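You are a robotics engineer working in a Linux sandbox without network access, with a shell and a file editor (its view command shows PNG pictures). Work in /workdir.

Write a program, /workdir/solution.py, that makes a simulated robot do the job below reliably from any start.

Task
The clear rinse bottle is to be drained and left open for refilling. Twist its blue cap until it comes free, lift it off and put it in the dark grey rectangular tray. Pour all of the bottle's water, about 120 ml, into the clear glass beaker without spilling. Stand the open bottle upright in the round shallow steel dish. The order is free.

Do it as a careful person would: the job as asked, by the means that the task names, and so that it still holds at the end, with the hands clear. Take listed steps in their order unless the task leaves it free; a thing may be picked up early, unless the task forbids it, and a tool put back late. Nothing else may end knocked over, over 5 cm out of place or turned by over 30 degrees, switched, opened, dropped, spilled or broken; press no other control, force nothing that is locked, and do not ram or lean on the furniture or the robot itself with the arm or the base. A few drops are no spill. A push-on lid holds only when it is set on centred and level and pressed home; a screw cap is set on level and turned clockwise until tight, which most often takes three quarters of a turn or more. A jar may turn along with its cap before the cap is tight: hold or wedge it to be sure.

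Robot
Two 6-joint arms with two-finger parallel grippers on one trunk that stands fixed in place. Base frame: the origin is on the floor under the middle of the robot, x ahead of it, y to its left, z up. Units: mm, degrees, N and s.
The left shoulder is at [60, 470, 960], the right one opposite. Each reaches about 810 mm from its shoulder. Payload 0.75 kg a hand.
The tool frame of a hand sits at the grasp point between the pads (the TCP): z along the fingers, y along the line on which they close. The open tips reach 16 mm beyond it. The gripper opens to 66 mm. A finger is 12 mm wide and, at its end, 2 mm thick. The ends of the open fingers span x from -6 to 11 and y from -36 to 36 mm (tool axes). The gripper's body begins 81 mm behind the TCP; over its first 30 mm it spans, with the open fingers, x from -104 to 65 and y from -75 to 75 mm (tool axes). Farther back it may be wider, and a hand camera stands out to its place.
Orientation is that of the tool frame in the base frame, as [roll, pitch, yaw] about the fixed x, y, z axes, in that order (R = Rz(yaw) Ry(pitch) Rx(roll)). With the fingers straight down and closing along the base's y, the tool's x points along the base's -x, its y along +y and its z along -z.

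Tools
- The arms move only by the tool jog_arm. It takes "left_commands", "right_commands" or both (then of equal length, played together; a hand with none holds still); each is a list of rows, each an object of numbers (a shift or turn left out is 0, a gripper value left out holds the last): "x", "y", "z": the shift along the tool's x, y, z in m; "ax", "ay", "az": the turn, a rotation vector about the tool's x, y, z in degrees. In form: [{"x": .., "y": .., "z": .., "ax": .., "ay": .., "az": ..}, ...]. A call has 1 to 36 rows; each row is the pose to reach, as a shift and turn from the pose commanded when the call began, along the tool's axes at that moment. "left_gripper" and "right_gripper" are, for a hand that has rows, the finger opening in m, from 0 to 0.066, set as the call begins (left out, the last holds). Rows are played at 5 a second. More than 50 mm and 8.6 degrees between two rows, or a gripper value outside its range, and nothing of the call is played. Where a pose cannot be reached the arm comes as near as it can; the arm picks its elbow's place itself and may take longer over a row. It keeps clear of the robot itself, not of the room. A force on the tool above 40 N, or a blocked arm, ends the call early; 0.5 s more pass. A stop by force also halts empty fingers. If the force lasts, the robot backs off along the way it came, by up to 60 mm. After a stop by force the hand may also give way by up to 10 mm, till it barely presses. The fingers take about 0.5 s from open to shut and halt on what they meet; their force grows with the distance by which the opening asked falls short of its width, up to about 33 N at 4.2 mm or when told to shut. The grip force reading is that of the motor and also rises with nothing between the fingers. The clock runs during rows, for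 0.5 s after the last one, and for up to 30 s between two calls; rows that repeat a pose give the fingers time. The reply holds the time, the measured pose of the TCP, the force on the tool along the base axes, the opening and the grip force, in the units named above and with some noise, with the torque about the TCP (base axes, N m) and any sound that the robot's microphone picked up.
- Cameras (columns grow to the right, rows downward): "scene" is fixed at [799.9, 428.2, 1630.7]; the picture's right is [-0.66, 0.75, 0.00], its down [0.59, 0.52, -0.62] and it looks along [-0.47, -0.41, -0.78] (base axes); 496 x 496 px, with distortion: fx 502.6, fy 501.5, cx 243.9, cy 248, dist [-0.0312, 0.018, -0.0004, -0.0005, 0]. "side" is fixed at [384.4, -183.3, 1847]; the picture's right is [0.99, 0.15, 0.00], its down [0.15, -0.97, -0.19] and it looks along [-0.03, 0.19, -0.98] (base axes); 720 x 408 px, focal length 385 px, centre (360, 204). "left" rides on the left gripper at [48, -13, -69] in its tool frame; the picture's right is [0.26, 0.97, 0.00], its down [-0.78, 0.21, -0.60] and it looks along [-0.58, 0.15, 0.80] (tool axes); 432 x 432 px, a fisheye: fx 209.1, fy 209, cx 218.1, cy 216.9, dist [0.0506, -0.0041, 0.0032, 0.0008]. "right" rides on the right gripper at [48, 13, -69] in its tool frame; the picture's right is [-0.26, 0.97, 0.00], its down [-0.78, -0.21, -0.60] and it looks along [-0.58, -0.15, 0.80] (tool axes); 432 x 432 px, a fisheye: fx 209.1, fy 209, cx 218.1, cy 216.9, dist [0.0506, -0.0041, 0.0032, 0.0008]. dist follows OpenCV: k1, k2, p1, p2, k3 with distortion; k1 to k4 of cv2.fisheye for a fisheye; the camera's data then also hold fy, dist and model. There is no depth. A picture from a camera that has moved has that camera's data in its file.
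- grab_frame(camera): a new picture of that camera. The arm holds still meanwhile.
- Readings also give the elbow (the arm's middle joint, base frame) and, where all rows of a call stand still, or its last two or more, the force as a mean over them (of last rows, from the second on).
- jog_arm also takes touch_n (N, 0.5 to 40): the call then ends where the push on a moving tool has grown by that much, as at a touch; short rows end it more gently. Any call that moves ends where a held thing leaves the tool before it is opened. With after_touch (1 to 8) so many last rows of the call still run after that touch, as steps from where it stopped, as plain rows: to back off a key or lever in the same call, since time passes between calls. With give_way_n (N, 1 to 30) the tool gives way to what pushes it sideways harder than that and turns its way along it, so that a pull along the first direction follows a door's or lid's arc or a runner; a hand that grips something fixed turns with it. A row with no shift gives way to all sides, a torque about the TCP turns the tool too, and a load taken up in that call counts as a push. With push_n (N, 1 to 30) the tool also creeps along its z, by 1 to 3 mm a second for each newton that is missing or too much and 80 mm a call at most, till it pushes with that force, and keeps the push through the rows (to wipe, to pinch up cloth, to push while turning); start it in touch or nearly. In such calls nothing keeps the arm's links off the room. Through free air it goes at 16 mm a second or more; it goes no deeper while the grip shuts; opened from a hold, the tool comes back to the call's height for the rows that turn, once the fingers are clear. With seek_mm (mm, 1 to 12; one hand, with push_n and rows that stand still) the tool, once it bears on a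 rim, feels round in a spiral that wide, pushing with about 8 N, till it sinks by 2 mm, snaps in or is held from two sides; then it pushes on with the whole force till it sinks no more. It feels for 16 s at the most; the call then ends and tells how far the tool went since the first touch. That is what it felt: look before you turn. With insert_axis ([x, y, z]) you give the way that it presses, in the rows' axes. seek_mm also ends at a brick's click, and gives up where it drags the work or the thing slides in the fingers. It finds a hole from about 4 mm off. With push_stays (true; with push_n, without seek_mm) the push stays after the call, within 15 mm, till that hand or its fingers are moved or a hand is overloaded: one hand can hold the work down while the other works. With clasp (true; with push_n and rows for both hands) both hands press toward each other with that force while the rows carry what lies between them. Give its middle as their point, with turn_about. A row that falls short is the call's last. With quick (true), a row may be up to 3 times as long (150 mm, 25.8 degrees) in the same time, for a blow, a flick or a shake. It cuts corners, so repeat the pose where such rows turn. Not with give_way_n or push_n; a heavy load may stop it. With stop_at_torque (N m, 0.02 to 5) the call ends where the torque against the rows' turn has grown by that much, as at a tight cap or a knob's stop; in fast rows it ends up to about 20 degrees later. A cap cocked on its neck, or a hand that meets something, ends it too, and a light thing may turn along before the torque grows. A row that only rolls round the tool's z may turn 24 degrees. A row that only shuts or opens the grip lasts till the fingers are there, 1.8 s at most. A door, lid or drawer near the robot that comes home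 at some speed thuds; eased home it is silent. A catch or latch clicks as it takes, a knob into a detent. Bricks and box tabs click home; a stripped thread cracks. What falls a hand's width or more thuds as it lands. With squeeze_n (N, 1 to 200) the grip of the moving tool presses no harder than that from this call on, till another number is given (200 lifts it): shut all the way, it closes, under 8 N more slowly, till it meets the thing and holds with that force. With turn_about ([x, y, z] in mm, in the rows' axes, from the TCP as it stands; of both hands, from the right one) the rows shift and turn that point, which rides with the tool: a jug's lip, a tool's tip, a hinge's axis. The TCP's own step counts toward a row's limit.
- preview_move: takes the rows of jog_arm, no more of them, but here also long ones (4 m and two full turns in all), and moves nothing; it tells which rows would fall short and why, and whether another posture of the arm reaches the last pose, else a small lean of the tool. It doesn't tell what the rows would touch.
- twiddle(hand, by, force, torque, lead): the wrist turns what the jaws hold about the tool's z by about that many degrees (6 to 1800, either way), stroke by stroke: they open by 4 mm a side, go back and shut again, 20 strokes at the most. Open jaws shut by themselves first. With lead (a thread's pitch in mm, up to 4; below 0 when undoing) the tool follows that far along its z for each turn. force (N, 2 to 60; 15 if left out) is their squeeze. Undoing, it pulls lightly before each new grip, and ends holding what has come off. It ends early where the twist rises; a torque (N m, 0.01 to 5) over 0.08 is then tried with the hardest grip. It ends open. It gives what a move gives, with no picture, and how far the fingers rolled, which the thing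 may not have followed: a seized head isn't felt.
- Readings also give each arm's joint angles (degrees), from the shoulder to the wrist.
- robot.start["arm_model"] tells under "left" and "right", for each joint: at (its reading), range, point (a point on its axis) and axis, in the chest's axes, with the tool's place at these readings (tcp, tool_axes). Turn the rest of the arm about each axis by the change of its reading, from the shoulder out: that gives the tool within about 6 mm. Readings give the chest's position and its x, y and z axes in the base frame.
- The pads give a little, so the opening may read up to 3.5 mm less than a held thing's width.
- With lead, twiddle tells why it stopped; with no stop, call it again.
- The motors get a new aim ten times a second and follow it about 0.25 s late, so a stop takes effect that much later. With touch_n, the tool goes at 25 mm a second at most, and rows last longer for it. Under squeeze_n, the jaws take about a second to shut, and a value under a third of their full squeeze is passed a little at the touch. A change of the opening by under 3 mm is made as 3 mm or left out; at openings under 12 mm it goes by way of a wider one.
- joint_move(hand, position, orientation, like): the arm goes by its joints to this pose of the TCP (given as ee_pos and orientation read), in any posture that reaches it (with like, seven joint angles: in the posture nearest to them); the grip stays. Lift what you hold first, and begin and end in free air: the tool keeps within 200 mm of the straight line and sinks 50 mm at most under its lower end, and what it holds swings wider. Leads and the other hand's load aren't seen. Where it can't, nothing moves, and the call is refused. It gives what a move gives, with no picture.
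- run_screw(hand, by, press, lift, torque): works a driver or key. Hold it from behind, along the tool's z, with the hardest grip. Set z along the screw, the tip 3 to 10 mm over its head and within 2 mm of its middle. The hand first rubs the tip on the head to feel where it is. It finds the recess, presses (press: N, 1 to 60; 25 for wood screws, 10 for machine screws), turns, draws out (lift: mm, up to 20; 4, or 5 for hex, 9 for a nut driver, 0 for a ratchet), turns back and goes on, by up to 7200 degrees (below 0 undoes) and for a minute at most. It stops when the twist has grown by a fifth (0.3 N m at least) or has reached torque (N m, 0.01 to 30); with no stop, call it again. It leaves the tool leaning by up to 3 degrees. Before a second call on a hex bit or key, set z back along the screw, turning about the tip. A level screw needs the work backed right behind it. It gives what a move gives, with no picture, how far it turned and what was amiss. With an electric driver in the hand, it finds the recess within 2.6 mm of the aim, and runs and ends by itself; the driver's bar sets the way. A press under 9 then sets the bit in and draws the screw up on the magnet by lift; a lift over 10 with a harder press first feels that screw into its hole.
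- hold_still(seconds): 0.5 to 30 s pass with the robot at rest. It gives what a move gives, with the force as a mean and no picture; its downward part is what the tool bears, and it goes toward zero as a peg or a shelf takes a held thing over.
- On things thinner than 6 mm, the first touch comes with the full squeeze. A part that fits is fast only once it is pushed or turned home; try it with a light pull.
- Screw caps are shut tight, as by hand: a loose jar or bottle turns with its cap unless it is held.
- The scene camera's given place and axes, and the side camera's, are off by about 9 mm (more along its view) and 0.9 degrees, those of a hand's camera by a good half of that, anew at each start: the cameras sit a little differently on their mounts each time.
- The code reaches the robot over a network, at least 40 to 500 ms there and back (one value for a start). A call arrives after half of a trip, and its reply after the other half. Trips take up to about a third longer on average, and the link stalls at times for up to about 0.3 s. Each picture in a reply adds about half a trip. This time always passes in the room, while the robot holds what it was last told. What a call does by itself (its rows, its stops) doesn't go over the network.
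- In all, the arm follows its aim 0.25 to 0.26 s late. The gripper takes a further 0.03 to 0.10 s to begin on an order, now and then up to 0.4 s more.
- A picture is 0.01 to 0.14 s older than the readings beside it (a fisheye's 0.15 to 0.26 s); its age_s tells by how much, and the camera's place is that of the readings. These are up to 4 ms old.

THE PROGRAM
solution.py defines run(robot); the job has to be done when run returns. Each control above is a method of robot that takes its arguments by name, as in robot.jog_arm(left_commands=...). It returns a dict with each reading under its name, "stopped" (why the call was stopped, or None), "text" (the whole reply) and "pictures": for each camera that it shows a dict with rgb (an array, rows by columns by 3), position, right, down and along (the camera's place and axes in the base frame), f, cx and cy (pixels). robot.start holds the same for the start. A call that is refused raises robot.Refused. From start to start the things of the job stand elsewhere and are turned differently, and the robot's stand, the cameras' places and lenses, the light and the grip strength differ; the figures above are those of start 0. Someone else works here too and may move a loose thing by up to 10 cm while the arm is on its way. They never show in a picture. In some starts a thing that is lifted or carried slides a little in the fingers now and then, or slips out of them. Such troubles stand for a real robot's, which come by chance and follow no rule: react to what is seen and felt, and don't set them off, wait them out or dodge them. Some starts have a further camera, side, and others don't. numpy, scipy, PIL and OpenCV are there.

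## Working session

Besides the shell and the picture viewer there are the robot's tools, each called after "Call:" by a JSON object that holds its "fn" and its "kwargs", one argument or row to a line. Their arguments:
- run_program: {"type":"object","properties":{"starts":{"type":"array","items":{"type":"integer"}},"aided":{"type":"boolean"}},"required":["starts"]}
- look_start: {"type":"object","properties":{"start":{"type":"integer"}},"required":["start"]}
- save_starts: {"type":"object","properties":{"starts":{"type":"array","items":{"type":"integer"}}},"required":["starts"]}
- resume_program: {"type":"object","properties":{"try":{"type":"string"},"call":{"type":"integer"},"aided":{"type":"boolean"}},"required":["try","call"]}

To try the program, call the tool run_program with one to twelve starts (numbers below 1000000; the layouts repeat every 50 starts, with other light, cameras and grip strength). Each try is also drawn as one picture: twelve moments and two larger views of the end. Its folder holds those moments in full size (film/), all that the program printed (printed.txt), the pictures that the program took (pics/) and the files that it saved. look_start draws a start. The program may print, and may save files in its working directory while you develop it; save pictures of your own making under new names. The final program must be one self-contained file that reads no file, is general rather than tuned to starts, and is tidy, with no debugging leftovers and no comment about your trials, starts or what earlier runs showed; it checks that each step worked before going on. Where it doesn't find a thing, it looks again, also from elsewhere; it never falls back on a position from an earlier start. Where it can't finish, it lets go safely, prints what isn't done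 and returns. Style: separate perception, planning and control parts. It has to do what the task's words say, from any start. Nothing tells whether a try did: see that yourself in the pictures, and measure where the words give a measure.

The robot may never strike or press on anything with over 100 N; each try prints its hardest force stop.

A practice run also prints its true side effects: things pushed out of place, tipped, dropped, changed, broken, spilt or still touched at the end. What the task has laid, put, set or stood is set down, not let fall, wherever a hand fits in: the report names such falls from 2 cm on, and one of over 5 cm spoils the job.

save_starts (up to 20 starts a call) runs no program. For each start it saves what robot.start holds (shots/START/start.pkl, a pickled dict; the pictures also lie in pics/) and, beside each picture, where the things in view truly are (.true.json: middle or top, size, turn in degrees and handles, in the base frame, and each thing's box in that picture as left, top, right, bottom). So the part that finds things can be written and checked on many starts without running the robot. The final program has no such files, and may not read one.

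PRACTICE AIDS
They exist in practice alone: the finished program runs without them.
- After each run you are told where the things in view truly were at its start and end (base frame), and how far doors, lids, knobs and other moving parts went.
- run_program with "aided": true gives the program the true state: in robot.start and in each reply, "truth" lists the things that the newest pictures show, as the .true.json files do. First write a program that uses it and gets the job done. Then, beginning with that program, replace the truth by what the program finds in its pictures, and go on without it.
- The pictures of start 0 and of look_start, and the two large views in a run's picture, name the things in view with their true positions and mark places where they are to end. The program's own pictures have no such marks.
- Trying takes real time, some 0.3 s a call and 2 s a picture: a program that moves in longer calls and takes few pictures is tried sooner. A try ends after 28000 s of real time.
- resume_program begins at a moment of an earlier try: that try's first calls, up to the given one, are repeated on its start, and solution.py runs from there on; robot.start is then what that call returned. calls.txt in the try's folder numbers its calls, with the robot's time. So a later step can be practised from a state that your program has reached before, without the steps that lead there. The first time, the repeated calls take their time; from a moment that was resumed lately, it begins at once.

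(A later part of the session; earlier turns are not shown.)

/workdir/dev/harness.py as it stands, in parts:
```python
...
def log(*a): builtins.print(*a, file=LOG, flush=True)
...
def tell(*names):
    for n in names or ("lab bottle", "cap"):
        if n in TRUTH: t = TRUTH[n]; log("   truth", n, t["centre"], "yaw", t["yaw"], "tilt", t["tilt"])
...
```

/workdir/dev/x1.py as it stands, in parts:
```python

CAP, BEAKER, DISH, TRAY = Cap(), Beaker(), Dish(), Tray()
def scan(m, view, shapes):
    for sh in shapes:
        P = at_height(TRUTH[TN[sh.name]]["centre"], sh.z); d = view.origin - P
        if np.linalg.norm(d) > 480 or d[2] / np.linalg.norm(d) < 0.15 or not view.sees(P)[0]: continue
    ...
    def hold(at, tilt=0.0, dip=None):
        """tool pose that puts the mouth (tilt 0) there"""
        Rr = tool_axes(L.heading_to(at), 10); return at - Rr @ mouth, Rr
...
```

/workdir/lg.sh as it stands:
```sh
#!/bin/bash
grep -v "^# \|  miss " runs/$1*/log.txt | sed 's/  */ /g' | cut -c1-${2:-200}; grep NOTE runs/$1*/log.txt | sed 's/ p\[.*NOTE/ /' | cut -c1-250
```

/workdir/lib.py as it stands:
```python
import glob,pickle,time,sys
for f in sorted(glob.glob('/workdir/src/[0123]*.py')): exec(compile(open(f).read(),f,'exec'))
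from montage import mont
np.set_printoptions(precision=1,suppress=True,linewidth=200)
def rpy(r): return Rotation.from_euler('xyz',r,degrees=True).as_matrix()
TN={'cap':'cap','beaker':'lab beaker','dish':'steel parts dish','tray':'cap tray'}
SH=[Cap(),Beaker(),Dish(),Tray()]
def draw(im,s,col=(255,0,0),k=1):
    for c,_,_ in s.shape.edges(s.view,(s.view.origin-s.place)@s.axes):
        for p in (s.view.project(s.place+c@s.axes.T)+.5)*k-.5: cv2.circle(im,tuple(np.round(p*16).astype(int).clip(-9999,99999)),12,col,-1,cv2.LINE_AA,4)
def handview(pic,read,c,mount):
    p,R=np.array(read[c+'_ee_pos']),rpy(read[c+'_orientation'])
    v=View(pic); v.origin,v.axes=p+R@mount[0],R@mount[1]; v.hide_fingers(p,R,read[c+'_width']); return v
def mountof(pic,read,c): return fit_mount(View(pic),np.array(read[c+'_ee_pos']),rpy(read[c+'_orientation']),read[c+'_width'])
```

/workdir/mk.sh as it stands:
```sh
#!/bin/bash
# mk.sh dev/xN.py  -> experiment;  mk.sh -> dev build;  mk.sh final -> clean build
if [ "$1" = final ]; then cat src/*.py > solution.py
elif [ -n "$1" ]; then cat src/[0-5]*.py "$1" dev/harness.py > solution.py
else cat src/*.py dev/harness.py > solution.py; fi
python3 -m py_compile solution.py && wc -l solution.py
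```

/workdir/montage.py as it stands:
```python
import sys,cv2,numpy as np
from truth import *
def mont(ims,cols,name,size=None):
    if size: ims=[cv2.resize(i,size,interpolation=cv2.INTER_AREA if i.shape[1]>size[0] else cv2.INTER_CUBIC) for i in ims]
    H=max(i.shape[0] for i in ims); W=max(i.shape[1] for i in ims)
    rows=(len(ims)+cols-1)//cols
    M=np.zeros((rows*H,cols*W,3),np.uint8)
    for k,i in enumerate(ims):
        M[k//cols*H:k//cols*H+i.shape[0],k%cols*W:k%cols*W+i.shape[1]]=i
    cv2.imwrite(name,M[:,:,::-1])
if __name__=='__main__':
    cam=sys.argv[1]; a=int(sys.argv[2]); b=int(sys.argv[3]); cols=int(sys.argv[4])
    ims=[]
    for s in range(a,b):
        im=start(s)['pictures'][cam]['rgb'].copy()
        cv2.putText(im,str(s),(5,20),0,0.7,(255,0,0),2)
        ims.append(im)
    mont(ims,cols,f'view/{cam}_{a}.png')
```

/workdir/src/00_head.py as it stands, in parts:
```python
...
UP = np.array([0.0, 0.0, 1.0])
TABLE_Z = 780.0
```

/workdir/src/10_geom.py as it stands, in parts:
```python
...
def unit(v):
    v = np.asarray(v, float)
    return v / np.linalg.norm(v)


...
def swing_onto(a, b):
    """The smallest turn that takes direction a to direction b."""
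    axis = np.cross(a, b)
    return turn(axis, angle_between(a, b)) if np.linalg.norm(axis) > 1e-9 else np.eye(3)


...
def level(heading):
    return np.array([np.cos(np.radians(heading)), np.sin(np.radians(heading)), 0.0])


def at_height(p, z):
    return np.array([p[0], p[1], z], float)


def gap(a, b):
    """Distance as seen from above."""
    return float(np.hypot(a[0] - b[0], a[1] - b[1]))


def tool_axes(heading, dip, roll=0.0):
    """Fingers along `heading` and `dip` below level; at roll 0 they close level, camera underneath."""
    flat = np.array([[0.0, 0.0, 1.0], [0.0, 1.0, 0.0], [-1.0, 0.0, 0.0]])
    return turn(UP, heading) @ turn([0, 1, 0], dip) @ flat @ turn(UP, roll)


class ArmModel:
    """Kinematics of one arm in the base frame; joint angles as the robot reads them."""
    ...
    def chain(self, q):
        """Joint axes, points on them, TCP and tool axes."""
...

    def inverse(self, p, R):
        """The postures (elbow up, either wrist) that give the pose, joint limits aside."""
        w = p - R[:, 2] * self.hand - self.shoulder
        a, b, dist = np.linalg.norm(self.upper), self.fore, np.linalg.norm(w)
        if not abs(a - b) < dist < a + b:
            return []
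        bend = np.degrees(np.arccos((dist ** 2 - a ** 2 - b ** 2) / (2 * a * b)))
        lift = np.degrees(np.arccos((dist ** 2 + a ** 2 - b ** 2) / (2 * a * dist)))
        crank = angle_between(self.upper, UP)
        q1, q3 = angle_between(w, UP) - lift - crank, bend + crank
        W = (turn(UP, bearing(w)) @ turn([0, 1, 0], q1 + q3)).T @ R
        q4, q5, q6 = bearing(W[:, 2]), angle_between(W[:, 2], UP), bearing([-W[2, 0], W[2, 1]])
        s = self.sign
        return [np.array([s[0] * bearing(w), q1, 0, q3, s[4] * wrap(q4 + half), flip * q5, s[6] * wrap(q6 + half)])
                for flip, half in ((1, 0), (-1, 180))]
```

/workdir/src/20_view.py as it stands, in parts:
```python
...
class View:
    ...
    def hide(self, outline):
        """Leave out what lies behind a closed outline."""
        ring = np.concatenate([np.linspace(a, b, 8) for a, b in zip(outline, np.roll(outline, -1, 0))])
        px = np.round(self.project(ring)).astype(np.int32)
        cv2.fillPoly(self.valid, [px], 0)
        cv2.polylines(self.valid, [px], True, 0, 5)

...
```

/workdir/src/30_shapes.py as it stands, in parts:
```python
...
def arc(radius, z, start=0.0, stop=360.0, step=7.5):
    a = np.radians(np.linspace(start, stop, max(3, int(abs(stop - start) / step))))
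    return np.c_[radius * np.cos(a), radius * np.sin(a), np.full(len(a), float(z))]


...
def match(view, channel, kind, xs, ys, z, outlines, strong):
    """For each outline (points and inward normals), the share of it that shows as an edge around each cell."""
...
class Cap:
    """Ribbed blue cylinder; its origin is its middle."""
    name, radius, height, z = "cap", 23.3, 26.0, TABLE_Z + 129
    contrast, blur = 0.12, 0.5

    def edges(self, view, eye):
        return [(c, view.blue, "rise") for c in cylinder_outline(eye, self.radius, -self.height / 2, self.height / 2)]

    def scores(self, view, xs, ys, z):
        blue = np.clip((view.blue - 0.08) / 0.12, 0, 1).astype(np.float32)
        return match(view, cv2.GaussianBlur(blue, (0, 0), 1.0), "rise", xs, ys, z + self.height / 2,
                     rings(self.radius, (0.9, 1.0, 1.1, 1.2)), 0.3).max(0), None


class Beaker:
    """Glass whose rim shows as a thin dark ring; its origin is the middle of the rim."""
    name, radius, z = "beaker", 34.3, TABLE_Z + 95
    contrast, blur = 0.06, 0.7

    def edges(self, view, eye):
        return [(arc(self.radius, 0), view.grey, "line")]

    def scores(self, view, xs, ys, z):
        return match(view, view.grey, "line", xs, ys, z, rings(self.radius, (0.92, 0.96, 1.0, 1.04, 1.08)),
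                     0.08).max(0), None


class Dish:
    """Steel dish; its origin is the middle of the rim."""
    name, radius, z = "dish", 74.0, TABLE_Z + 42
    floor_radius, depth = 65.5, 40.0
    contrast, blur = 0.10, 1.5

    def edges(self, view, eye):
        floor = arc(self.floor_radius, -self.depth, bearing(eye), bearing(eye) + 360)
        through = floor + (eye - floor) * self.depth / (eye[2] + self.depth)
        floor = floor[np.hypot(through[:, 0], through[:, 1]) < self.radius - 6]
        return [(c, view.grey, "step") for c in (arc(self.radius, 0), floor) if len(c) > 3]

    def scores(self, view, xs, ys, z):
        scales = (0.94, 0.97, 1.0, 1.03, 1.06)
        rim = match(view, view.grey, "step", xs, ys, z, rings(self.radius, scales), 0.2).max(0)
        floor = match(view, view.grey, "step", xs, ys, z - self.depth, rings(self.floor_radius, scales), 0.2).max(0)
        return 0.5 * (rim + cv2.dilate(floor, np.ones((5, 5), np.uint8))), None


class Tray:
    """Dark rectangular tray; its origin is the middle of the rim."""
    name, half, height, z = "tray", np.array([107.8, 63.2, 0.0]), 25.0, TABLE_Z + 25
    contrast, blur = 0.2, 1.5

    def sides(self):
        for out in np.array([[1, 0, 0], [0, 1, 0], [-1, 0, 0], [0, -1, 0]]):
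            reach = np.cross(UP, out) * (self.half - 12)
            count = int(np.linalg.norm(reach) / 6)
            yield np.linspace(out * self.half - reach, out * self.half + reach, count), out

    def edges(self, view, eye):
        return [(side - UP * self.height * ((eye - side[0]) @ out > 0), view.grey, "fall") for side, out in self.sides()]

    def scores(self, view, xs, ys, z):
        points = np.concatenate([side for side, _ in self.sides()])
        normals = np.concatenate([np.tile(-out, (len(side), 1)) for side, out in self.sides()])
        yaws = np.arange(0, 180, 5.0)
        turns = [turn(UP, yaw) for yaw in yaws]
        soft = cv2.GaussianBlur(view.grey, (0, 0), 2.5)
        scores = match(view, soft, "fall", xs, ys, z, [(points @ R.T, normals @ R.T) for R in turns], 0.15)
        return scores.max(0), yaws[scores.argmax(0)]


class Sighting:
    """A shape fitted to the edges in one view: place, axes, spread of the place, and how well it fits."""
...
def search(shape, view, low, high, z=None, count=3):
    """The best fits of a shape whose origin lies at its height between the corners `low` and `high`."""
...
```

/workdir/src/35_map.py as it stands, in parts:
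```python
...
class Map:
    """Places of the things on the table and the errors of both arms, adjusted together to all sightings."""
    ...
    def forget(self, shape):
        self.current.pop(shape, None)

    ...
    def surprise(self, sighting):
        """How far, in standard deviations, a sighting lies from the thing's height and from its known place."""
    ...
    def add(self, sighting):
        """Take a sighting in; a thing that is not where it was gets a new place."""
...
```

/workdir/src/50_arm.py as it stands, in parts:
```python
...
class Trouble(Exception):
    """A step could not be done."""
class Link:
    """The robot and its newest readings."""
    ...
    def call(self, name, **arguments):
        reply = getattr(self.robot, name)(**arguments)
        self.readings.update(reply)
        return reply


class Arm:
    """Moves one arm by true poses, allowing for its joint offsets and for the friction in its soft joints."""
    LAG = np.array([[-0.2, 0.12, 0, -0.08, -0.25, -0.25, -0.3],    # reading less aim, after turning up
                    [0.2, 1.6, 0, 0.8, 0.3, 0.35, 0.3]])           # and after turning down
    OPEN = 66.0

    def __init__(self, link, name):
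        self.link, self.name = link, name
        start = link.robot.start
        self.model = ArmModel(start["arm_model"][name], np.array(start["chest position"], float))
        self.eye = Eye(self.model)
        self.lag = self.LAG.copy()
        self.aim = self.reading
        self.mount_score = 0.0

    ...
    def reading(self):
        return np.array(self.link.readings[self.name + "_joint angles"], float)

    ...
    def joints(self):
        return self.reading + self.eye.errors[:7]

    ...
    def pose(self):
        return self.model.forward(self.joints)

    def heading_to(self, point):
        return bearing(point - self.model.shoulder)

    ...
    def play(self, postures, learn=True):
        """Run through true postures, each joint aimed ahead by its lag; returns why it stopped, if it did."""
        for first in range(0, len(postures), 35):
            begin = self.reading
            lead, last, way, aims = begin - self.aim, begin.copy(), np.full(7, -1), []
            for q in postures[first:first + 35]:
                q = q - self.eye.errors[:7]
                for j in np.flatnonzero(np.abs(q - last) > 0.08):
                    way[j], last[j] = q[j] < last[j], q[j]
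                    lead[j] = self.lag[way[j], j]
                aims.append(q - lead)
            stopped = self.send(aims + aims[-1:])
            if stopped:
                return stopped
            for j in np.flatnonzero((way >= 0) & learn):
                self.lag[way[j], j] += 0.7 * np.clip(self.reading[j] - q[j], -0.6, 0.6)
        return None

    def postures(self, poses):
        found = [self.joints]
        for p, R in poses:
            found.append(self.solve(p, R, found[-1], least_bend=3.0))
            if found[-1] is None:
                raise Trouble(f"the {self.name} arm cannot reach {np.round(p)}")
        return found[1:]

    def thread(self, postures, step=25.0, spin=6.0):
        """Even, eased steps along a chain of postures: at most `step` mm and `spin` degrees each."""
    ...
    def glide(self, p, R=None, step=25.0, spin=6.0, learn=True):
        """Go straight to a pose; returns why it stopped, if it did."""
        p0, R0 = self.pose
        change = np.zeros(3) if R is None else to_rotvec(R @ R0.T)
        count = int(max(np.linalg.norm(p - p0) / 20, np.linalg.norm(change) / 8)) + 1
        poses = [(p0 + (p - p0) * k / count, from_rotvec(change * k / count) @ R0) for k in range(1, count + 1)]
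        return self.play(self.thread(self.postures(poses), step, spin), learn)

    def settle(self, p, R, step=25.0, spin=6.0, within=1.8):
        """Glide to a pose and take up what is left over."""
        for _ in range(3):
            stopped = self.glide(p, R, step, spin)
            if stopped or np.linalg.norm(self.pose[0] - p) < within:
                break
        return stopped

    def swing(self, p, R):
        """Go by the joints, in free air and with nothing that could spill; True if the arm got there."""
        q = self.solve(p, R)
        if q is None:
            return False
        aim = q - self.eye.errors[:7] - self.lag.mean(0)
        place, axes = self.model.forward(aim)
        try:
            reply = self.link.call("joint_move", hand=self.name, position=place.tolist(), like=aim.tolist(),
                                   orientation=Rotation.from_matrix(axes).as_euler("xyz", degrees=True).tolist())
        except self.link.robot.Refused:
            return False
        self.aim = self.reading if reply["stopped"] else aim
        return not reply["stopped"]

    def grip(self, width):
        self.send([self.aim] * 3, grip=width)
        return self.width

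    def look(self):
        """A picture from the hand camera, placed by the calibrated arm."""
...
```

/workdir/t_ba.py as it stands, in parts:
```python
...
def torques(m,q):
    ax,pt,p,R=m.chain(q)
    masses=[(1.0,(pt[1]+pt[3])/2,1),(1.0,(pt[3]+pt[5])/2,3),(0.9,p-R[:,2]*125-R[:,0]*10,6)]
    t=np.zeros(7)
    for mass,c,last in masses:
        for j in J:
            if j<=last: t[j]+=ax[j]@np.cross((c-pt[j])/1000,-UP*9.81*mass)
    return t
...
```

View /workdir/view/a.png

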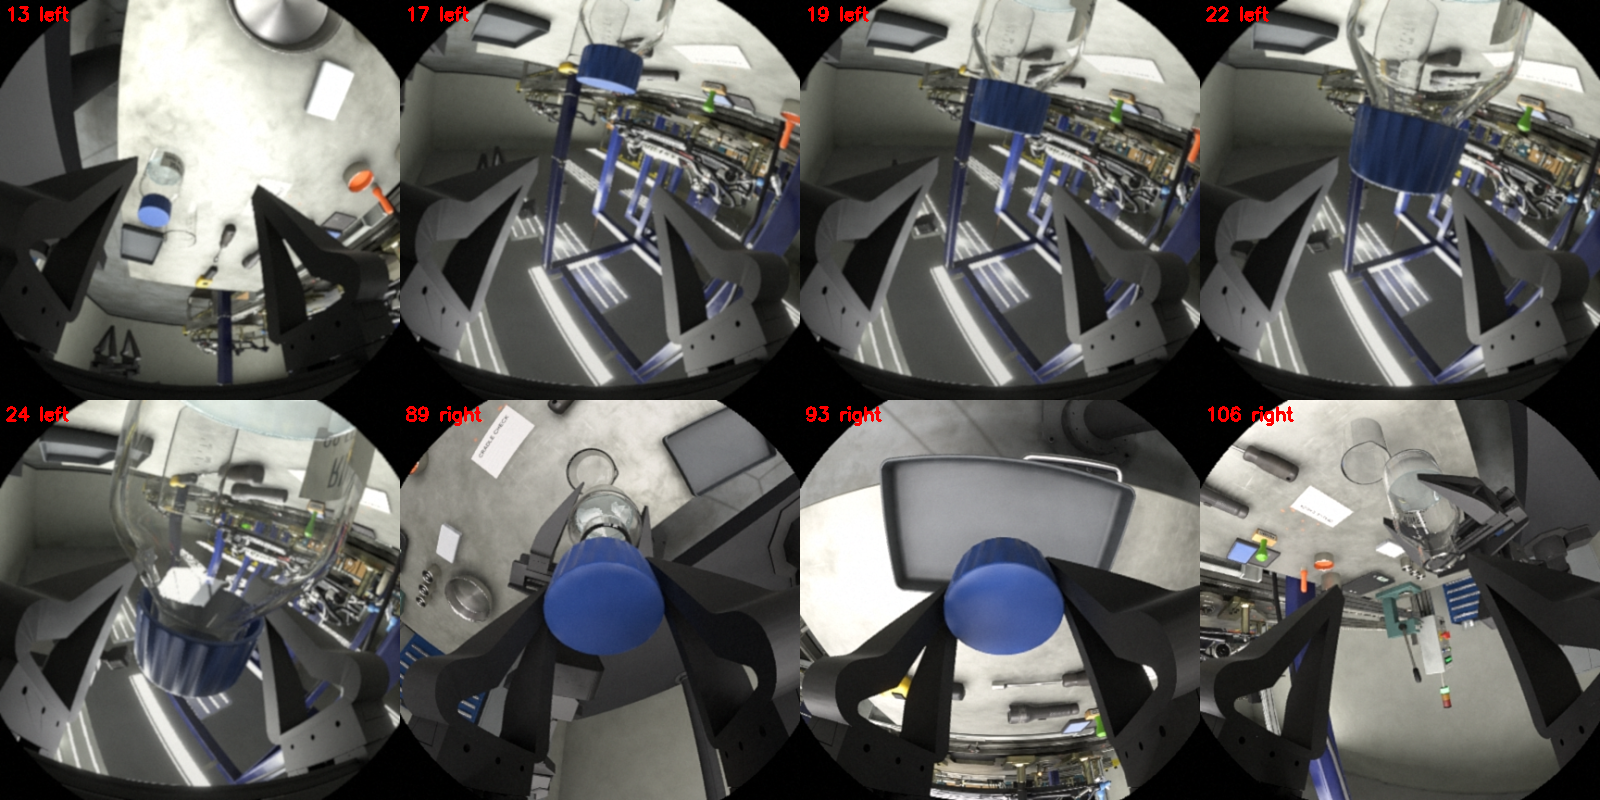

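```bash
cd /workdir; cat > t_lag.py <<'E'
from lib import *
J=[0,1,3,4,5,6]
def loads(m,q):
    ax,pt,p,R=m.chain(q)
    masses=[(1.0,(pt[1]+pt[3])/2,1),(1.0,(pt[3]+pt[5])/2,3),(0.9,p-R[:,2]*125-R[:,0]*10,6)]
    t=np.zeros(7); pay=np.zeros(7)
    for j in J:
        for mass,c,last in masses:
            if j<=last: t[j]+=ax[j]@np.cross((c-pt[j])/1000,-UP*9.81*mass)
        pay[j]=ax[j]@np.cross((p-20*R[:,2]+35*R[:,0]-pt[j])/1000,-UP*9.81)
    return t,pay
if __name__=='__main__':
  D=pickle.load(open(glob.glob(f'runs/{sys.argv[1]}*/shots.pkl')[0],'rb'))
  np.set_printoptions(precision=2)
  for s in D['shots'][-5:-2]: print(s['n'],s['truth']['cap tray']['centre'])
  for arm in ('left','right'):
    m=ArmModel(D['start']['arm_model'][arm],np.array(D['start']['chest position']))
    for mv in D['moves']:
        if mv['arm']!=arm: continue
        A=np.vstack([mv['aim0'],mv['aims']]); d=np.diff(A,axis=0)
        if np.abs(d[:,:6]).sum()<0.5: continue
        way=''.join('+' if d[np.flatnonzero(np.abs(d[:,j])>1e-3)[-1],j]>0 else '-' for j in J if (np.abs(d[:,j])>1e-3).any() or not (d.__setitem__((0,j),1e-2)))
        t,pay=loads(m,mv['after'])
        print(arm[0],way,'moved',(mv['after']-mv['before'])[[1,3,5]],'lag',(mv['after']-A[-1])[J],'tq',t[[1,3,5]],'pay',pay[[1,3,5]],mv['w'])
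E
python3 t_lag.py 008
```

```text
93 [327.0, -394.0, 792.0]
101 [329.0, -393.0, 792.0]
104 [332.0, -403.0, 792.0]
l -++--- moved [ 12.3   6.  -32.5] lag [ 0.23 -0.11 -0.06  0.05  0.63  0.04] tq [6.21 3.43 0.66] pay [4.79 3.63 1.66] 66.0
l ++---+ moved [ 9.2 -5.2 -5.3] lag [-0.1  -0.12  0.94  0.1   0.58 -0.37] tq [7.01 3.21 0.66] pay [5.07 3.49 1.67] 66.0
l -+-+++ moved [  8.  -10.6   2.8] lag [ 0.12 -0.05  0.93  0.28 -0.04 -0.24] tq [7.97 3.35 0.66] pay [5.51 3.59 1.67] 66.0
l +----- moved [ 0.1 -0.2 -0.2] lag [-0.23  0.11  0.75 -0.01  0.58  0.25] tq [7.99 3.36 0.66] pay [5.52 3.59 1.67] 66.0
l ++-+-- moved [ 7.1 -5.7 -1.5] lag [-0.2   0.22  0.53 -0.37  0.58  0.14] tq [8.56 3.28 0.66] pay [5.74 3.54 1.67] 66.0
l ++-+-+ moved [ 7.5 -0.9 -6.5] lag [-0.    0.27  0.67  0.24  0.41 -0.23] tq [8.77 2.9  0.66] pay [5.71 3.26 1.67] 66.0
l ---++- moved [-15.5   0.8  17.1] lag [ 0.    3.63  1.    0.71 -0.07 -0.69] tq [8.25 3.7  0.66] pay [5.71 3.81 1.64] 62.8
l ++--++ moved [ 13.8 -28.   13.2] lag [-0.2   1.06  0.73  0.6   0.46 -0.77] tq [10.04  4.29  0.66] pay [6.64 4.25 1.66] 62.8
l +-+--+ moved [0.  0.3 0. ] lag [-0.2   2.84  0.07 -1.2   1.    1.14] tq [10.03  4.28  0.66] pay [6.63 4.24 1.66] 62.8
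l +--+-- moved [ 0.   0.  -0.7] lag [-0.2   3.26  0.91 -0.34  0.67  0.42] tq [10.03  4.28  0.66] pay [6.64 4.24 1.66] 62.8
r ++++-- moved [ 0.4  1.2 -1.3] lag [-0.2   0.43 -0.46 -0.19  0.34 -0.09] tq [8.23 3.99 0.02] pay [ 4.48  2.71 -0.13] 66.0
r --+--- moved [-2.   9.6 -6.5] lag [ 0.21  2.56 -0.15 -0.03  0.23  0.16] tq [8.12 4.09 0.01] pay [ 4.44  2.76 -0.16] 66.0
r ----+- moved [-0.3 -0.6  0.5] lag [ 0.12  2.68  0.39 -0.04  0.13  0.15] tq [8.08 4.08 0.01] pay [ 4.43  2.76 -0.15] 66.0
r +-++-- moved [-0.6  0.5 -0.6] lag [-0.19  2.5  -0.12 -0.25  0.05  0.18] tq [8.03 4.09 0.02] pay [ 4.42  2.78 -0.13] 66.0
r +-++-+ moved [-0.5  6.2 -5.5] lag [-0.21  2.7  -0.42 -0.19  0.29 -0.4 ] tq [8.01 4.13 0.02] pay [ 4.42  2.81 -0.13] 66.0
r ++-+++ moved [ 0.4 -2.7  2.4] lag [-0.02  0.45  0.56 -0.19 -0.04 -0.07] tq [ 7.84  4.07 -0.03] pay [4.6  3.03 0.11] 44.4
r ++-+++ moved [  2.9 -14.5  11.5] lag [-0.02  0.29  0.45 -0.2   0.04  0.02] tq [ 7.97  3.9  -0.02] pay [4.61 2.91 0.11] 44.4
r --++-+ moved [-38.4  58.9 -20.2] lag [ 0.31  1.63 -0.17 -0.06  0.43  0.01] tq [3.7  4.2  0.09] pay [ 2.39  2.59 -0.35] 44.4
r -++--+ moved [ 0.   0.9 -0.7] lag [ 0.06 -0.16  0.06  0.22  0.09 -0.57] tq [3.7  4.2  0.08] pay [ 2.38  2.59 -0.35] 44.4
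r +++--+ moved [  9.6  20.8 -29.8] lag [-0.33 -0.06 -0.12  0.33  0.43 -0.39] tq [4.2  3.49 0.08] pay [ 2.36  2.07 -0.37] 44.4
r +++--- moved [ 10.2   5.1 -15.4] lag [ 0.29  0.12 -0.39 -0.16  0.51  0.34] tq [4.73 2.77 0.08] pay [ 2.37  1.55 -0.37] 44.4
r -+++-- moved [ 2.4  1.  -3.4] lag [ 0.21  0.05 -0.29  0.04  0.51 -0.23] tq [4.83 2.58 0.08] pay [ 2.35  1.42 -0.37] 44.4
r -++--+ moved [ 0.9  0.4 -1.5] lag [ 0.16  0.04 -0.09  0.13  0.13 -0.17] tq [4.86 2.5  0.08] pay [ 2.35  1.37 -0.36] 44.4
r ++-+-- moved [ 0.6 -0.1 -0.7] lag [0.14 0.09 0.47 0.13 0.08 0.12] tq [4.91 2.48 0.08] pay [ 2.37  1.35 -0.36] 44.4
r ++++-- moved [ 0.3  0.4 -0.8] lag [ 0.02 -0.16  0.    0.13 -0.07  0.02] tq [4.9  2.44 0.08] pay [ 2.35  1.33 -0.35] 44.4
r -+-+-+ moved [ 0.4 -0.2  0.1] lag [-0.   -0.31  0.47  0.03  0.68  0.12] tq [4.93 2.42 0.08] pay [ 2.36  1.31 -0.36] 44.4
r -++--- moved [ 0.   0.  -0.6] lag [-0.   -0.87 -0.38  0.09  0.73  0.22] tq [4.94 2.43 0.09] pay [ 2.38  1.33 -0.34] 44.4
r +---+- moved [-20.  -11.9  32.5] lag [-0.12  1.74  0.85  0.13 -0.24  0.02] tq [3.9  3.86 0.08] pay [ 2.36  2.34 -0.36] 66.0
```

```bash
cd /workdir; python3 - <<'E'
s=open('src/10_geom.py').read()
s=s.replace('''    def inverse(self, p, R):''','''    def torques(self, q):
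        """Gravity torque on each joint (N m): of the arm's own links, and of one kilogram in the hand."""
        axes, points, p, R = self.chain(q)

        def weight(place, last):
            return (np.cross(place - points, -UP * 0.00981) * axes).sum(1) * (np.arange(7) <= last)

        own = weight(points[[1, 3]].mean(0), 1) + weight(points[[3, 5]].mean(0), 3) + 0.9 * weight(p - 125 * R[:, 2], 6)
        return own, weight(p + R @ [30, 0, -20], 6)

    def inverse(self, p, R):''')
open('src/10_geom.py','w').write(s)
s=open('src/50_arm.py').read()
a=s.index('    LAG = np.array'); b=s.index('    OPEN =')
s=s[:a]+'''    # Reading less aim (degrees) after a joint has turned up (first row) or down: at no load, and per N m.
    LAG = np.array([[-0.2, -0.4, 0, -0.15, -0.2, -0.2, -0.25], [0.2, 0.85, 0, 0.35, 0.2, 0.3, 0.25]])
    LAG_PER_OWN = np.array([[0, 0.085, 0, 0.0, 0, 0.1, 0], [0, 0.21, 0, 0.12, 0, 0.3, 0]])
    LAG_PER_HELD = np.array([[0, 0.5, 0, 0.5, 1.5, 1.0, 3.0], [0, 0.65, 0, 0.65, 1.5, 1.2, 3.0]])
'''+s[b:]
s=s.replace("        self.lag = self.LAG.copy()\n","        self.learnt = np.zeros((2, 7))\n        self.load = 0.0\n")
s=s.replace('''    def heading_to(self, point):''','''    def lag(self, q):
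        own, held = self.model.torques(q)
        return self.LAG + self.LAG_PER_OWN * own + self.LAG_PER_HELD * held * self.load + self.learnt

    def heading_to(self, point):''')
s=s.replace('''                for j in np.flatnonzero(np.abs(q - last) > 0.08):
                    way[j], last[j] = q[j] < last[j], q[j]
                    lead[j] = self.lag[way[j], j]
''','''                lag = self.lag(q)
                for j in np.flatnonzero(np.abs(q - last) > 0.08):
                    way[j], last[j] = q[j] < last[j], q[j]
                    lead[j] = lag[way[j], j]
''')
s=s.replace("self.lag[way[j], j] += 0.7 * np.clip(self.reading[j] - q[j], -0.6, 0.6)","self.learnt[way[j], j] += self.LEARNING[j] * np.clip(self.reading[j] - q[j], -1.0, 1.0)")
s=s.replace("    OPEN =","    LEARNING = np.array([0.4, 0.7, 0, 0.5, 0.2, 0.3, 0.2])\n    OPEN =")
s=s.replace("self.lag.mean(0)","self.lag(q).mean(0)")
open('src/50_arm.py','w').write(s)
s=open('src/30_shapes.py').read()
s=s.replace('''        return [(c, view.grey, "step") for c in (arc(self.radius, 0), floor) if len(c) > 3]''','''        return [(c, view.grey, kind) for c, kind in ((arc(self.radius, 0), "fall"), (floor, "rise")) if len(c) > 3]''')
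s=s.replace('"dish", 74.0','"dish", 72.0').replace("contrast, blur = 0.10, 1.5","contrast, blur = 0.08, 3.0")
s=s.replace('''rim = match(view, view.grey, "step"''','''rim = match(view, view.grey, "fall"''').replace('''floor = match(view, view.grey, "step"''','''floor = match(view, view.grey, "rise"''')
s+='''

CAP, BEAKER, DISH, TRAY = Cap(), Beaker(), Dish(), Tray()
'''
open('src/30_shapes.py','w').write(s)
E
cat > src/40_plan.py <<'E'


# --------------------------------------------------------------------------- planning

BOTTLE_PROFILE = np.array([[0.0, 35.0], [88.0, 35.0], [116.0, 20.0], [136.0, 20.0]])  # height, radius
BOTTLE_HEIGHT, LIP_RADIUS = 136.0, 18.0
CAP_BELOW_MOUTH = 7.0
GRIP_HEIGHT, GRIP_DEPTH, GRIP_DIP = 82.0, 22.0, 10.0
CARRY_Z = BEAKER.z + 25
HAND_CORNERS = np.array([[x, y, z] for x, ys, z in ((4, 38, 16), (-20, 60, -50), (20, 60, -50), (0, 75, -81), (0, 75, -111),
                                                    (-102, 21, -96), (-111, 21, -117), (65, 25, -65), (65, 25, -111))
                         for y in (-ys, 0, ys)], float)


class Hold:
    """How the bottle sits in the hand: the middle of its mouth and its axis, in tool axes."""

    def __init__(self, tool, mouth, axis=UP):
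        p, R = tool
        self.mouth, self.axis = (mouth - p) @ R, axis @ R

    def placed(self, tool):
        p, R = tool
        return p + R @ self.mouth, R @ self.axis

    def surface(self):
        heights = np.arange(0, BOTTLE_HEIGHT + 1, 8.0)
        skin = np.concatenate([arc(np.interp(h, *BOTTLE_PROFILE.T), h - BOTTLE_HEIGHT, step=20) for h in heights])
        return self.mouth + skin @ swing_onto(UP, self.axis).T

    def upright(self, arm, foot, veer=0.0):
        """Tool pose that stands the bottle on `foot`, the hand pointing away from its shoulder."""
        R = tool_axes(arm.heading_to(foot) + veer, GRIP_DIP)
        R = swing_onto(R @ self.axis, UP) @ R
        return foot + UP * BOTTLE_HEIGHT - R @ self.mouth, R


def viewpoint(arm, target, distance, dip, veer=0.0):
    """Tool pose whose camera has the target in the clear part of its picture."""
    R = tool_axes(arm.heading_to(target) + veer, dip)
    return target - R @ (distance * unit([-0.17, 0, 1]) + [48, 0, -69]), R


def side_grasp(arm, cap, back=0.0, up=0.0, dip=GRIP_DIP):
    """Tool pose with the TCP `back` before the cap and `up` above it, fingers almost level."""
    heading = arm.heading_to(cap)
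    return cap - level(heading) * back + UP * up, tool_axes(heading, dip)


def pouring_pose(arm, hold, beaker, roll):
    """Tool pose, rolled to its right, with the lip over the beaker and as low as bottle and hand allow."""
    points = np.vstack([hold.surface(), HAND_CORNERS])
    p = beaker
    for _ in range(4):
        heading = arm.heading_to(p)
        R = tool_axes(heading, GRIP_DIP, roll)
        axis, forward = R @ hold.axis, level(heading - 90)
        lip = R @ hold.mouth + LIP_RADIUS * unit(np.cross(axis, np.cross(forward, UP)))
        p = beaker - forward * 8 + UP * 22 - lip
    points = p + points @ R.T
    beside = np.maximum(np.hypot(*(points - beaker)[:, :2].T) - BEAKER.radius - 10, 0)
    floor = np.maximum(beaker[2] + 14 - 2 * beside, TABLE_Z + 60)
    return p + UP * max(0.0, (floor - points[:, 2]).max()), R
E
cat > src/60_job.py <<'E'


# --------------------------------------------------------------------------- the job

class Job:
    FULL_KG, EMPTY_KG = 0.25, 0.13

    def __init__(self, robot):
        self.link = Link(robot)
        self.left, self.right = Arm(self.link, "left"), Arm(self.link, "right")
        self.map = Map([self.left.eye, self.right.eye])
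        self.hold = None

    # ---- finding things

    def spot(self, view, shape, reach=120.0):
        """The sighting of a thing in a view, if there is a trustworthy one."""
        low, high = np.array([220.0, -620.0]), np.array([720.0, 620.0])
        low, high = np.maximum(low, view.origin[:2] - 360), np.minimum(high, view.origin[:2] + 360)
        if shape in self.map:
            low, high = self.map[shape][:2] - reach, self.map[shape][:2] + reach
        best, best_rank = None, 0.0
        for sighting in search(shape, view, low, high):
            way = view.origin - sighting.place
            high_by, off_by = self.map.surprise(sighting)
            if shape is BEAKER and CAP in self.map and gap(sighting.place, self.map[CAP]) < 55:
                continue
            if np.linalg.norm(way) > 480 or unit(way)[2] < shape.steepness or high_by > 3.5 or sighting.shown < shape.least:
                continue
            rank = sighting.quality + 0.15 * (off_by < 4.5)
            if rank > max(best_rank, shape.doubt):
                best, best_rank = sighting, rank
        return best

    def observe(self, arm, *shapes, view=None):
        """Take a picture and put what it shows of these things on the map; returns those that were seen."""
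        view, seen = view or arm.look(), []
        for shape in shapes:
            sighting = self.spot(view, shape)
            if sighting:
                self.map.add(sighting)
                view.origin, view.axes = arm.eye.pose(view.reading)
                seen.append(shape)
        return seen

    def look_at(self, arm, shape, distance, dips, veer=0.0, also=()):
        for dip in dips:
            if arm.swing(*viewpoint(arm, self.map[shape], distance, dip, veer)):
                return shape in self.observe(arm, shape, *also)
        return False

    def survey(self):
        left, right = self.left, self.right
        right.swing(np.array([420.0, -330, 1100]), tool_axes(0, 90))
        left.swing(np.array([420.0, 300, 1100]), tool_axes(0, 90))
        self.observe(left, CAP, DISH)
        left.swing(np.array([440.0, 110, 1080]), tool_axes(0, 80))
        self.observe(left, CAP, BEAKER, DISH)
        self.observe(right, TRAY, BEAKER)
        if DISH in self.map:
            self.look_at(left, DISH, 260, (90, 80))
        else:
            left.swing(np.array([420.0, 300, 1100]), tool_axes(0, 90))
        right.swing(np.array([440.0, -120, 1080]), tool_axes(0, 80))
        self.observe(right, CAP, BEAKER, TRAY)
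        for shape in (CAP, BEAKER, DISH, TRAY):
            if shape not in self.map:
                raise Trouble(f"the {shape.name} was not found")
        self.look_at(right, BEAKER, 220, (85, 75, 65, 55), 30, also=(CAP,))
        self.look_at(right, TRAY, 300, (90, 80), -30, also=(BEAKER,))
        self.look_at(left, CAP, 220, (80, 70, 60, 50), 20, also=(BEAKER,))

    # ---- the bottle

    def take_bottle(self):
        left = self.left
        left.swing(*side_grasp(left, self.map[CAP], 90, 130, 25))
        self.observe(left, CAP)
        left.settle(*side_grasp(left, self.map[CAP], 70, 75, 12))
        self.observe(left, CAP)
        left.settle(*side_grasp(left, self.map[CAP], 45, 45))
        self.observe(left, CAP)
        cap = self.map[CAP]
        past = GRIP_DEPTH * np.cos(np.radians(GRIP_DIP))
        left.settle(*side_grasp(left, cap, -past, 5), step=12)
        left.glide(*side_grasp(left, cap, -past, TABLE_Z + GRIP_HEIGHT - cap[2] - past * np.tan(np.radians(GRIP_DIP))), step=6)
        width = left.grip(0)
        if not 55 < width < 65.5:
            raise Trouble("the bottle is not between the fingers")
        p, R = left.pose
        centred = cap - R[:, 1] * ((cap - p) @ R[:, 1])
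        self.hold = Hold((p, R), at_height(centred, TABLE_Z + BOTTLE_HEIGHT))
        self.map.forget(CAP)
        left.load = self.FULL_KG
        left.glide(p + UP * (CARRY_Z - TABLE_Z), step=12)
        tell()

    # ---- the cap

    def cap_on_bottle(self):
        mouth, axis = self.hold.placed(self.left.pose)
        return mouth - CAP_BELOW_MOUTH * axis, axis

    def over_cap(self, height):
        cap, axis = self.cap_on_bottle()
        R = tool_axes(self.left.heading_to(cap) + 180, 90)
        R = swing_onto(UP, axis) @ R
        return cap + axis * height - 2 * R[:, 0], R

    def unscrew(self):
        left, right = self.left, self.right
        left.settle(*self.hold.upright(left, np.array([380.0, -130, CARRY_Z])), step=20, within=4)
        right.swing(*self.over_cap(80))
        for height in (45, 45):
            view = right.look()
            cap, axis = self.cap_on_bottle()
            seen = Sighting(CAP, view, cap, swing_onto(UP, axis), (16, 10, 6, 3, 2))
            log("cap in hand", seen.place, "moved", seen.place - cap, seen.quality, seen.shown, seen.axes[:, 2] * 57); tell()
            if seen.quality > 0.7:
                self.hold = Hold(left.pose, seen.place + CAP_BELOW_MOUTH * axis, axis)
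            right.settle(*self.over_cap(height))
        right.settle(*self.over_cap(15), step=8)
        middle = right.joints[6]

        def roll(degrees, learn):
            q = right.joints
            q[6] = middle - right.model.sign[6] * degrees
            return right.play(right.thread([q], spin=7.5), learn)

        for stroke in range(8):
            if stroke:
                right.grip(58)
            roll(-35, True)
            log("cap width", right.grip(0))
            roll(35, False)
        tell()
        before = left.pose[0]
        right.glide(right.pose[0] + UP * 12, step=3, learn=False)
        log("left moved", left.pose[0] - before)
        p, R = right.pose
        right.glide(p + UP * 45, step=10)
        right.look(); tell()

    def held_cap_view(self):
        right = self.right
        view = right.look()
        p, R = right.pose
        cap = Sighting(CAP, view, p + R @ [2, 0, 12], swing_onto(UP, -R[:, 2]), (16, 10, 6, 3, 2))
        log("cap in right", (cap.place - p) @ R, cap.quality, cap.shown); tell("cap")
        for z in (-13, 0, 13):
            view.hide(cap.place + arc(CAP.radius + 1, z, step=30) @ cap.axes.T)
        return view, (cap.place - p) @ R

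    def lower(self, arm, p, R):
        """Let a held thing down to where it should rest at tool place p, and on till the arm feels it stand."""
        arm.settle(p + UP * 8, R, step=10)
        for depth in np.arange(4.0, -13, -3):
            stopped = arm.glide(p + UP * depth, R, learn=False)
            if stopped or arm.pose[0][2] - p[2] - depth > 2.5:
                return True
        return False

    def stow_cap(self):
        right = self.right
        tray = self.map[TRAY]
        R = tool_axes(right.heading_to(tray), 90)
        right.glide(at_height(tray, right.pose[0][2]), R)
        for z in (980, 880):
            right.glide(at_height(self.map[TRAY], z), R)
            view, held = self.held_cap_view()
            self.observe(right, TRAY, view=view)
        spot = at_height(self.map[TRAY], TABLE_Z + 4 + CAP.height / 2)
        log("lowered", self.lower(right, spot - R @ held, R))
        right.grip(58)
        right.glide(at_height(right.pose[0], 950), R, step=15)
        right.grip(66)
        self.observe(right, TRAY); tell("cap", "cap tray")

    # ---- the water

    def pour(self):
        left, right = self.left, self.right
        self.look_at(right, BEAKER, 270, (50, 40))

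        def tip(rolls, spin):
            poses = [pouring_pose(left, self.hold, self.map[BEAKER], roll) for roll in rolls]
            r = left.play(left.thread(left.postures(poses), 12, spin))
            log("tip", rolls[-1], left.pose[0] - poses[-1][0], "mouth", self.hold.placed(left.pose)[0] - self.map[BEAKER])
            return r

        left.settle(*pouring_pose(left, self.hold, self.map[BEAKER], 0), step=15, within=5)
        tip(range(0, 61, 5), 4)
        self.observe(right, BEAKER); tell("lab bottle", "lab beaker")
        for a in range(60, 135, 15):
            tip(range(a, a + 16, 5), 1.2)
            right.look(); tell("lab bottle")
        self.link.call("hold_still", seconds=3)
        right.look()
        left.load = self.EMPTY_KG
        tip(range(135, -1, -5), 5)

    def stand_bottle(self):
        left, right = self.left, self.right
        dish = self.map[DISH]
        left.glide(*self.hold.upright(left, at_height(dish, CARRY_Z)))
        left.settle(*self.hold.upright(left, at_height(dish, DISH.z + 25)))
        self.look_at(right, DISH, 420, (45, 35, 25)); left.look(); self.link.call("grab_frame", camera="scene")
        log("lowered", self.lower(left, *self.hold.upright(left, at_height(self.map[DISH], TABLE_Z + 3))))
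        right.look(); tell("lab bottle", "steel parts dish")
        left.grip(66)
        left.load = 0.0
        p, R = left.pose
        left.glide(p + UP * 90, R, step=8)
        right.look(); tell("lab bottle", "steel parts dish")


def run(robot):
    job = Job(robot)
    job.survey()
    job.take_bottle()
    job.unscrew()
    job.stow_cap()
    job.pour()
    job.stand_bottle()
E
python3 - <<'E'
s=open('/workdir/src/30_shapes.py').read()
s=s.replace("contrast, blur = 0.12, 0.5","contrast, blur = 0.12, 0.5\n    steepness, least, doubt = -1.0, 0.65, 0.8")
s=s.replace("contrast, blur = 0.06, 0.7","contrast, blur = 0.06, 0.7\n    steepness, least, doubt = 0.5, 0.75, 0.75")
s=s.replace("contrast, blur = 0.08, 3.0","contrast, blur = 0.08, 3.0\n    steepness, least, doubt = 0.6, 0.7, 0.6")
s=s.replace("contrast, blur = 0.2, 1.5","contrast, blur = 0.2, 1.5\n    steepness, least, doubt = 0.6, 0.5, 0.75")
open('/workdir/src/30_shapes.py','w').write(s)
E
./mk.sh
```

```text
1056 solution.py
```

Call:
{"fn": "run_program", "kwargs": {
  "starts": [5],
  "aided": true
}}

```text
start 5: the program ran to its end; ended at 167 s after 86 calls; force stops 0; side effects: water jug is still touched; water jug does not stay where it was left; picture: runs/009_start5/film.png
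truly, at the start (base frame, mm): lab bottle middle [374.0, -30.0, 848.0], turned 144.0 degrees; cap middle [374.0, -30.0, 909.0], turned 144.0 degrees; cap tray top [327.0, -394.0, 784.0], turned 84.0 degrees; lab beaker middle [429.0, -159.0, 827.0], turned 46.0 degrees; nut dish top [463.0, 280.0, 794.0], turned -2.0 degrees; cap tray middle [327.0, -394.0, 792.0], turned 84.0 degrees; steel parts dish middle [463.0, 280.0, 801.0], turned -2.0 degrees; nut driver middle [580.0, -300.0, 795.0], turned -82.0 degrees; felt wiping block middle [590.0, 190.0, 789.0], turned -80.0 degrees
truly, at the end (base frame, mm): lab bottle middle [452.0, -143.0, 952.0], turned 144.0 degrees; cap middle [328.0, -396.0, 797.0], turned -162.0 degrees; cap tray top [327.0, -394.0, 784.0], turned 84.0 degrees; lab beaker middle [429.0, -159.0, 827.0], turned 46.0 degrees; nut dish top [463.0, 280.0, 794.0], turned -2.0 degrees; index card middle [610.0, -80.0, 781.0], turned -87.0 degrees; nut driver middle [580.0, -300.0, 795.0], turned -82.0 degrees; cap tray middle [327.0, -394.0, 792.0], turned 84.0 degrees; torch middle [710.0, -300.0, 802.0], turned -96.0 degrees; rubber stamp middle [780.0, -140.0, 819.0], turned -90.0 degrees; felt wiping block middle [590.0, 190.0, 789.0], turned -80.0 degrees; marking paint tin middle [780.0, 70.0, 796.0], turned -90.0 degrees
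truly, parts that move: right bench drawer slides from 0 (shut) to 340 (open) mm: 0 at the start, 0 to 0 on the way, 0 at the end; scan button slides from 0 (shut) to 3 (open) mm: -0 at the start, -0 to -0 on the way, -0 at the end; left bench drawer slides from 0 (shut) to 340 (open) mm: 0 at the start, 0 to 0 on the way, 0 at the end; parts scale tare button slides from 0 (shut) to 2 (open) mm: -0 at the start, -0 to -0 on the way, -0 at the end
l(self, name, **kw)
             ~~~~~^^^^^^^^^^^^^^^^^^
  File "solution.py", line 622, in call
    reply = getattr(self.robot, name)(**arguments)
    return self._answer()
           ~~~~~~~~~~~~^^
Refused: row 9 steps farther than a row can; nothing moved
```

```bash
cd /workdir; ./lg.sh 009 170 | grep -v "^ File\|^ *~\|^ *\^"; grep "  miss " runs/009*/log.txt | sed 's/  */ /g' | cut -c1-70 | paste - - | tail -32;  grep grab_frame runs/009*/log.txt | awk '{printf "%s:%s ",$2,$4}'
```

```text
 seen dish [450. 275.9 820.2] q0.69 shown1.00 sur 0.1 inf NEW -> [451.2 275.2 822. ] err [-11.8 -4.8]
 seen dish [471.8 284.2 808.4] q0.51 shown1.00 sur 1.1 2.4 -> [459.2 292.4 822. ] err [-3.8 12.4]
 seen tray [ 324.8 -397.2 801.5] q0.98 shown1.00 sur 0.3 inf NEW -> [ 322.2 -399.5 805. ] err [-4.8 -5.5]
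 seen beaker [ 423.5 -160. 867.7] q0.96 shown1.00 sur 0.5 inf NEW -> [ 427.1 -151.7 875. ] err [-1.9 7.3]
 seen dish [456.8 288.8 828.9] q0.73 shown1.00 sur 1.1 1.4 -> [456.9 286.3 822. ] err [-6.1 6.3]
 seen cap [370.2 -27.6 915. ] q1.00 shown0.69 sur 0.9 inf NEW -> [363.4 -27.4 909.2] err [-10.6 2.6]
 seen beaker [ 421.5 -155.2 868.3] q0.94 shown1.00 sur 1.0 1.1 -> [ 431.2 -157.3 874.7] err [2.2 1.7]
 seen tray [ 329.2 -395. 806.7] q1.00 shown0.61 sur 0.1 0.3 -> [ 332.7 -393.5 805. ] err [5.7 0.5]
 seen beaker [ 433.8 -157. 874.3] q0.92 shown1.00 sur 0.2 0.5 -> [ 434.5 -156.7 874.7] err [5.5 2.3]
 seen tray [ 332.4 -396.7 805.8] q0.91 shown1.00 sur 0.2 0.9 -> [ 330.4 -397.3 805.1] err [ 3.4 -3.3]
 seen beaker [ 433.4 -160.4 875.6] q0.93 shown0.81 sur 0.1 0.7 -> [ 433.5 -159.3 874.7] err [ 4.5 -0.3]
 seen cap [373.9 -26.4 904.5] q0.89 shown1.00 sur 0.7 0.8 -> [376.2 -28.7 909.1] err [2.2 1.3]
 seen beaker [ 427.5 -154.9 878.5] q0.85 shown0.85 sur 0.6 1.4 -> [ 433.2 -159.3 874.6] err [ 4.2 -0.3]
 seen cap [388.6 -26.2 910.6] q0.98 shown1.00 sur 0.4 1.8 -> [377.1 -29.1 909.2] err [3.1 0.9]
 seen cap [375.5 -32.6 908.2] q0.90 shown1.00 sur 0.3 1.7 -> [377.3 -29.2 909.1] err [3.3 0.8]
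 seen cap [377.4 -30.8 909.9] q0.75 shown1.00 sur 0.3 0.9 -> [378. -29.8 909.1] err [4. 0.2]
 truth lab bottle [373.0, -34.0, 974.0] yaw 144.0 tilt 1
 truth cap [373.0, -33.0, 1034.0] yaw 144.0 tilt 1
cap in hand [ 378.5 -134.2 1036.3] moved [-0.7 -2.9 5. ] 1.0 1.0 [-0.3 -1.9 57. ]
 truth lab bottle [376.0, -133.0, 970.0] yaw 140.0 tilt 0
 truth cap [376.0, -133.0, 1031.0] yaw 140.0 tilt 0
cap in hand [ 378.7 -135.2 1037.2] moved [ 0.1 -0.8 0.1] 0.9830508474576272 1.0 [-1. -1.2 57. ]
 truth lab bottle [376.0, -133.0, 970.0] yaw 140.0 tilt 0
 truth cap [376.0, -133.0, 1031.0] yaw 140.0 tilt 0
cap width 45.8
cap width 45.5
cap width 45.3
cap width 45.8
cap width 45.3
cap width 45.1
cap width 45.3
cap width 44.9
 truth lab bottle [375.0, -135.0, 962.0] yaw 139.0 tilt 0
 truth cap [375.0, -135.0, 1028.0] yaw -24.0 tilt 1
left moved [0. 0. 0.]
 truth lab bottle [375.0, -135.0, 962.0] yaw 139.0 tilt 0
 truth cap [375.0, -134.0, 1086.0] yaw -24.0 tilt 1
cap in right [ 0.5 -0. 26. ] 0.9702773675685976 0.6949152542372882
 truth cap [327.0, -398.0, 950.0] yaw -162.0 tilt 1
cap in right [ 0.3 -0.3 25.9] 0.9862724862447599 0.6949152542372882
 truth cap [326.0, -398.0, 851.0] yaw -162.0 tilt 1
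 seen tray [ 334.3 -392.9 808.5] q0.93 shown0.61 sur 1.0 1.3 -> [ 333.3 -396.9 805.2] err [ 6.3 -2.9]
lowered True
 seen tray [ 334.1 -395.3 806.7] q0.98 shown0.89 sur 0.4 0.8 -> [ 333.6 -395.9 805.3] err [ 6.6 -1.9]
 truth cap [328.0, -396.0, 797.0] yaw -162.0 tilt 0
 truth cap tray [327.0, -394.0, 792.0] yaw 84.0 tilt 0
REFUSED jog_arm row 9 steps farther than a row can; nothing moved
Traceback (most recent call last):
Refused: row 9 steps farther than a row can; nothing moved

 miss [-0.1 1.1 0.5] [0.2 0.4 0.2] at [339.5 31.1 984.8]	 miss [-1.3 0.4 0.4] [ 0.2 -0.3 -0.2] at [351.8 9.2 954.5]
 miss [-1.2 -1.5 -2.4] [0.4 0.2 0. ] at [388.5 -49.6 911.7]	 miss [ 0.6 -0.3 -0.3] [-0. -0.2 -0.2] at [390.2 -48.4 913.8]
 miss [ 0. 0.2 -0. ] [-0.1 -0.2 -0.1] at [389.6 -48. 858.1]	 miss [-0.9 -2.4 5.5] at [388.7 -51. 984.3]
 miss [-0.2 0.4 6.5] [-0.6 -0.3 -0.1] at [ 390.3 -149. 985.3]	 miss [ 0.3 -0.5 2.8] [-0.1 -0.1 0.2] at [ 390.8 -149.8 981.6]
 miss [-0.3 0.5 1.4] [-0.1 -0.1 0.1] at [ 377.2 -131.9 1082.7]	 miss [-0.1 -0.1 -0.9] [ 0.1 -0.1 -0.3] at [ 377.6 -133.4 1081.3]
 miss [ 0.5 0. -0.4] [ 0.3 -0.1 0.2] at [ 378.3 -133.3 1051.8]	 miss [-0.9 0.2 1. ] at [ 376.6 -136.3 1071.3]
 miss [-0.3 -0.3 0.7] at [ 376.2 -136.6 1117. ]	 miss [0.5 2.1 0.4] [0.1 0.1 0.1] at [ 332.8 -395.8 1117.4]
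 miss [-1. -1.3 -0.2] [-0. 0.4 -0.1] at [ 331.3 -399.3 979.8]	 miss [-0.5 -0.8 0.5] [ 0.1 -0.2 0. ] at [ 331.7 -398.7 880.5]
 miss [ 0.1 -0.2 -1.4] [ 0.1 0.3 -0.1] at [ 333.5 -396.8 829.5]	 miss [-0.3 0. -0.9] [-0.3 0.1 0.3] at [ 333.2 -396.5 826. ]
 miss [0. 0. 1.8] [ 0.1 -0. -0.1] at [ 333.5 -396.5 825.6]	 miss [0.8 0.2 4.3] [ 0.2 -0.2 -0.1] at [ 334.3 -396.3 825.2]
 miss [ 0.3 -1.6 -0. ] [-0.2 -0.2 0.3] at [ 335.1 -397.8 950. ]	 miss [-0. -1.2 1.1] [-0.2 -0.1 -0. ] at [ 469. -159.9 963.5]
3:left 5:left 6:right 8:left 10:right 12:right 14:right 16:left 18:left 20:left 22:left 31:right 33:right 69:right 72:right 74:right 82:right 84:right 
```

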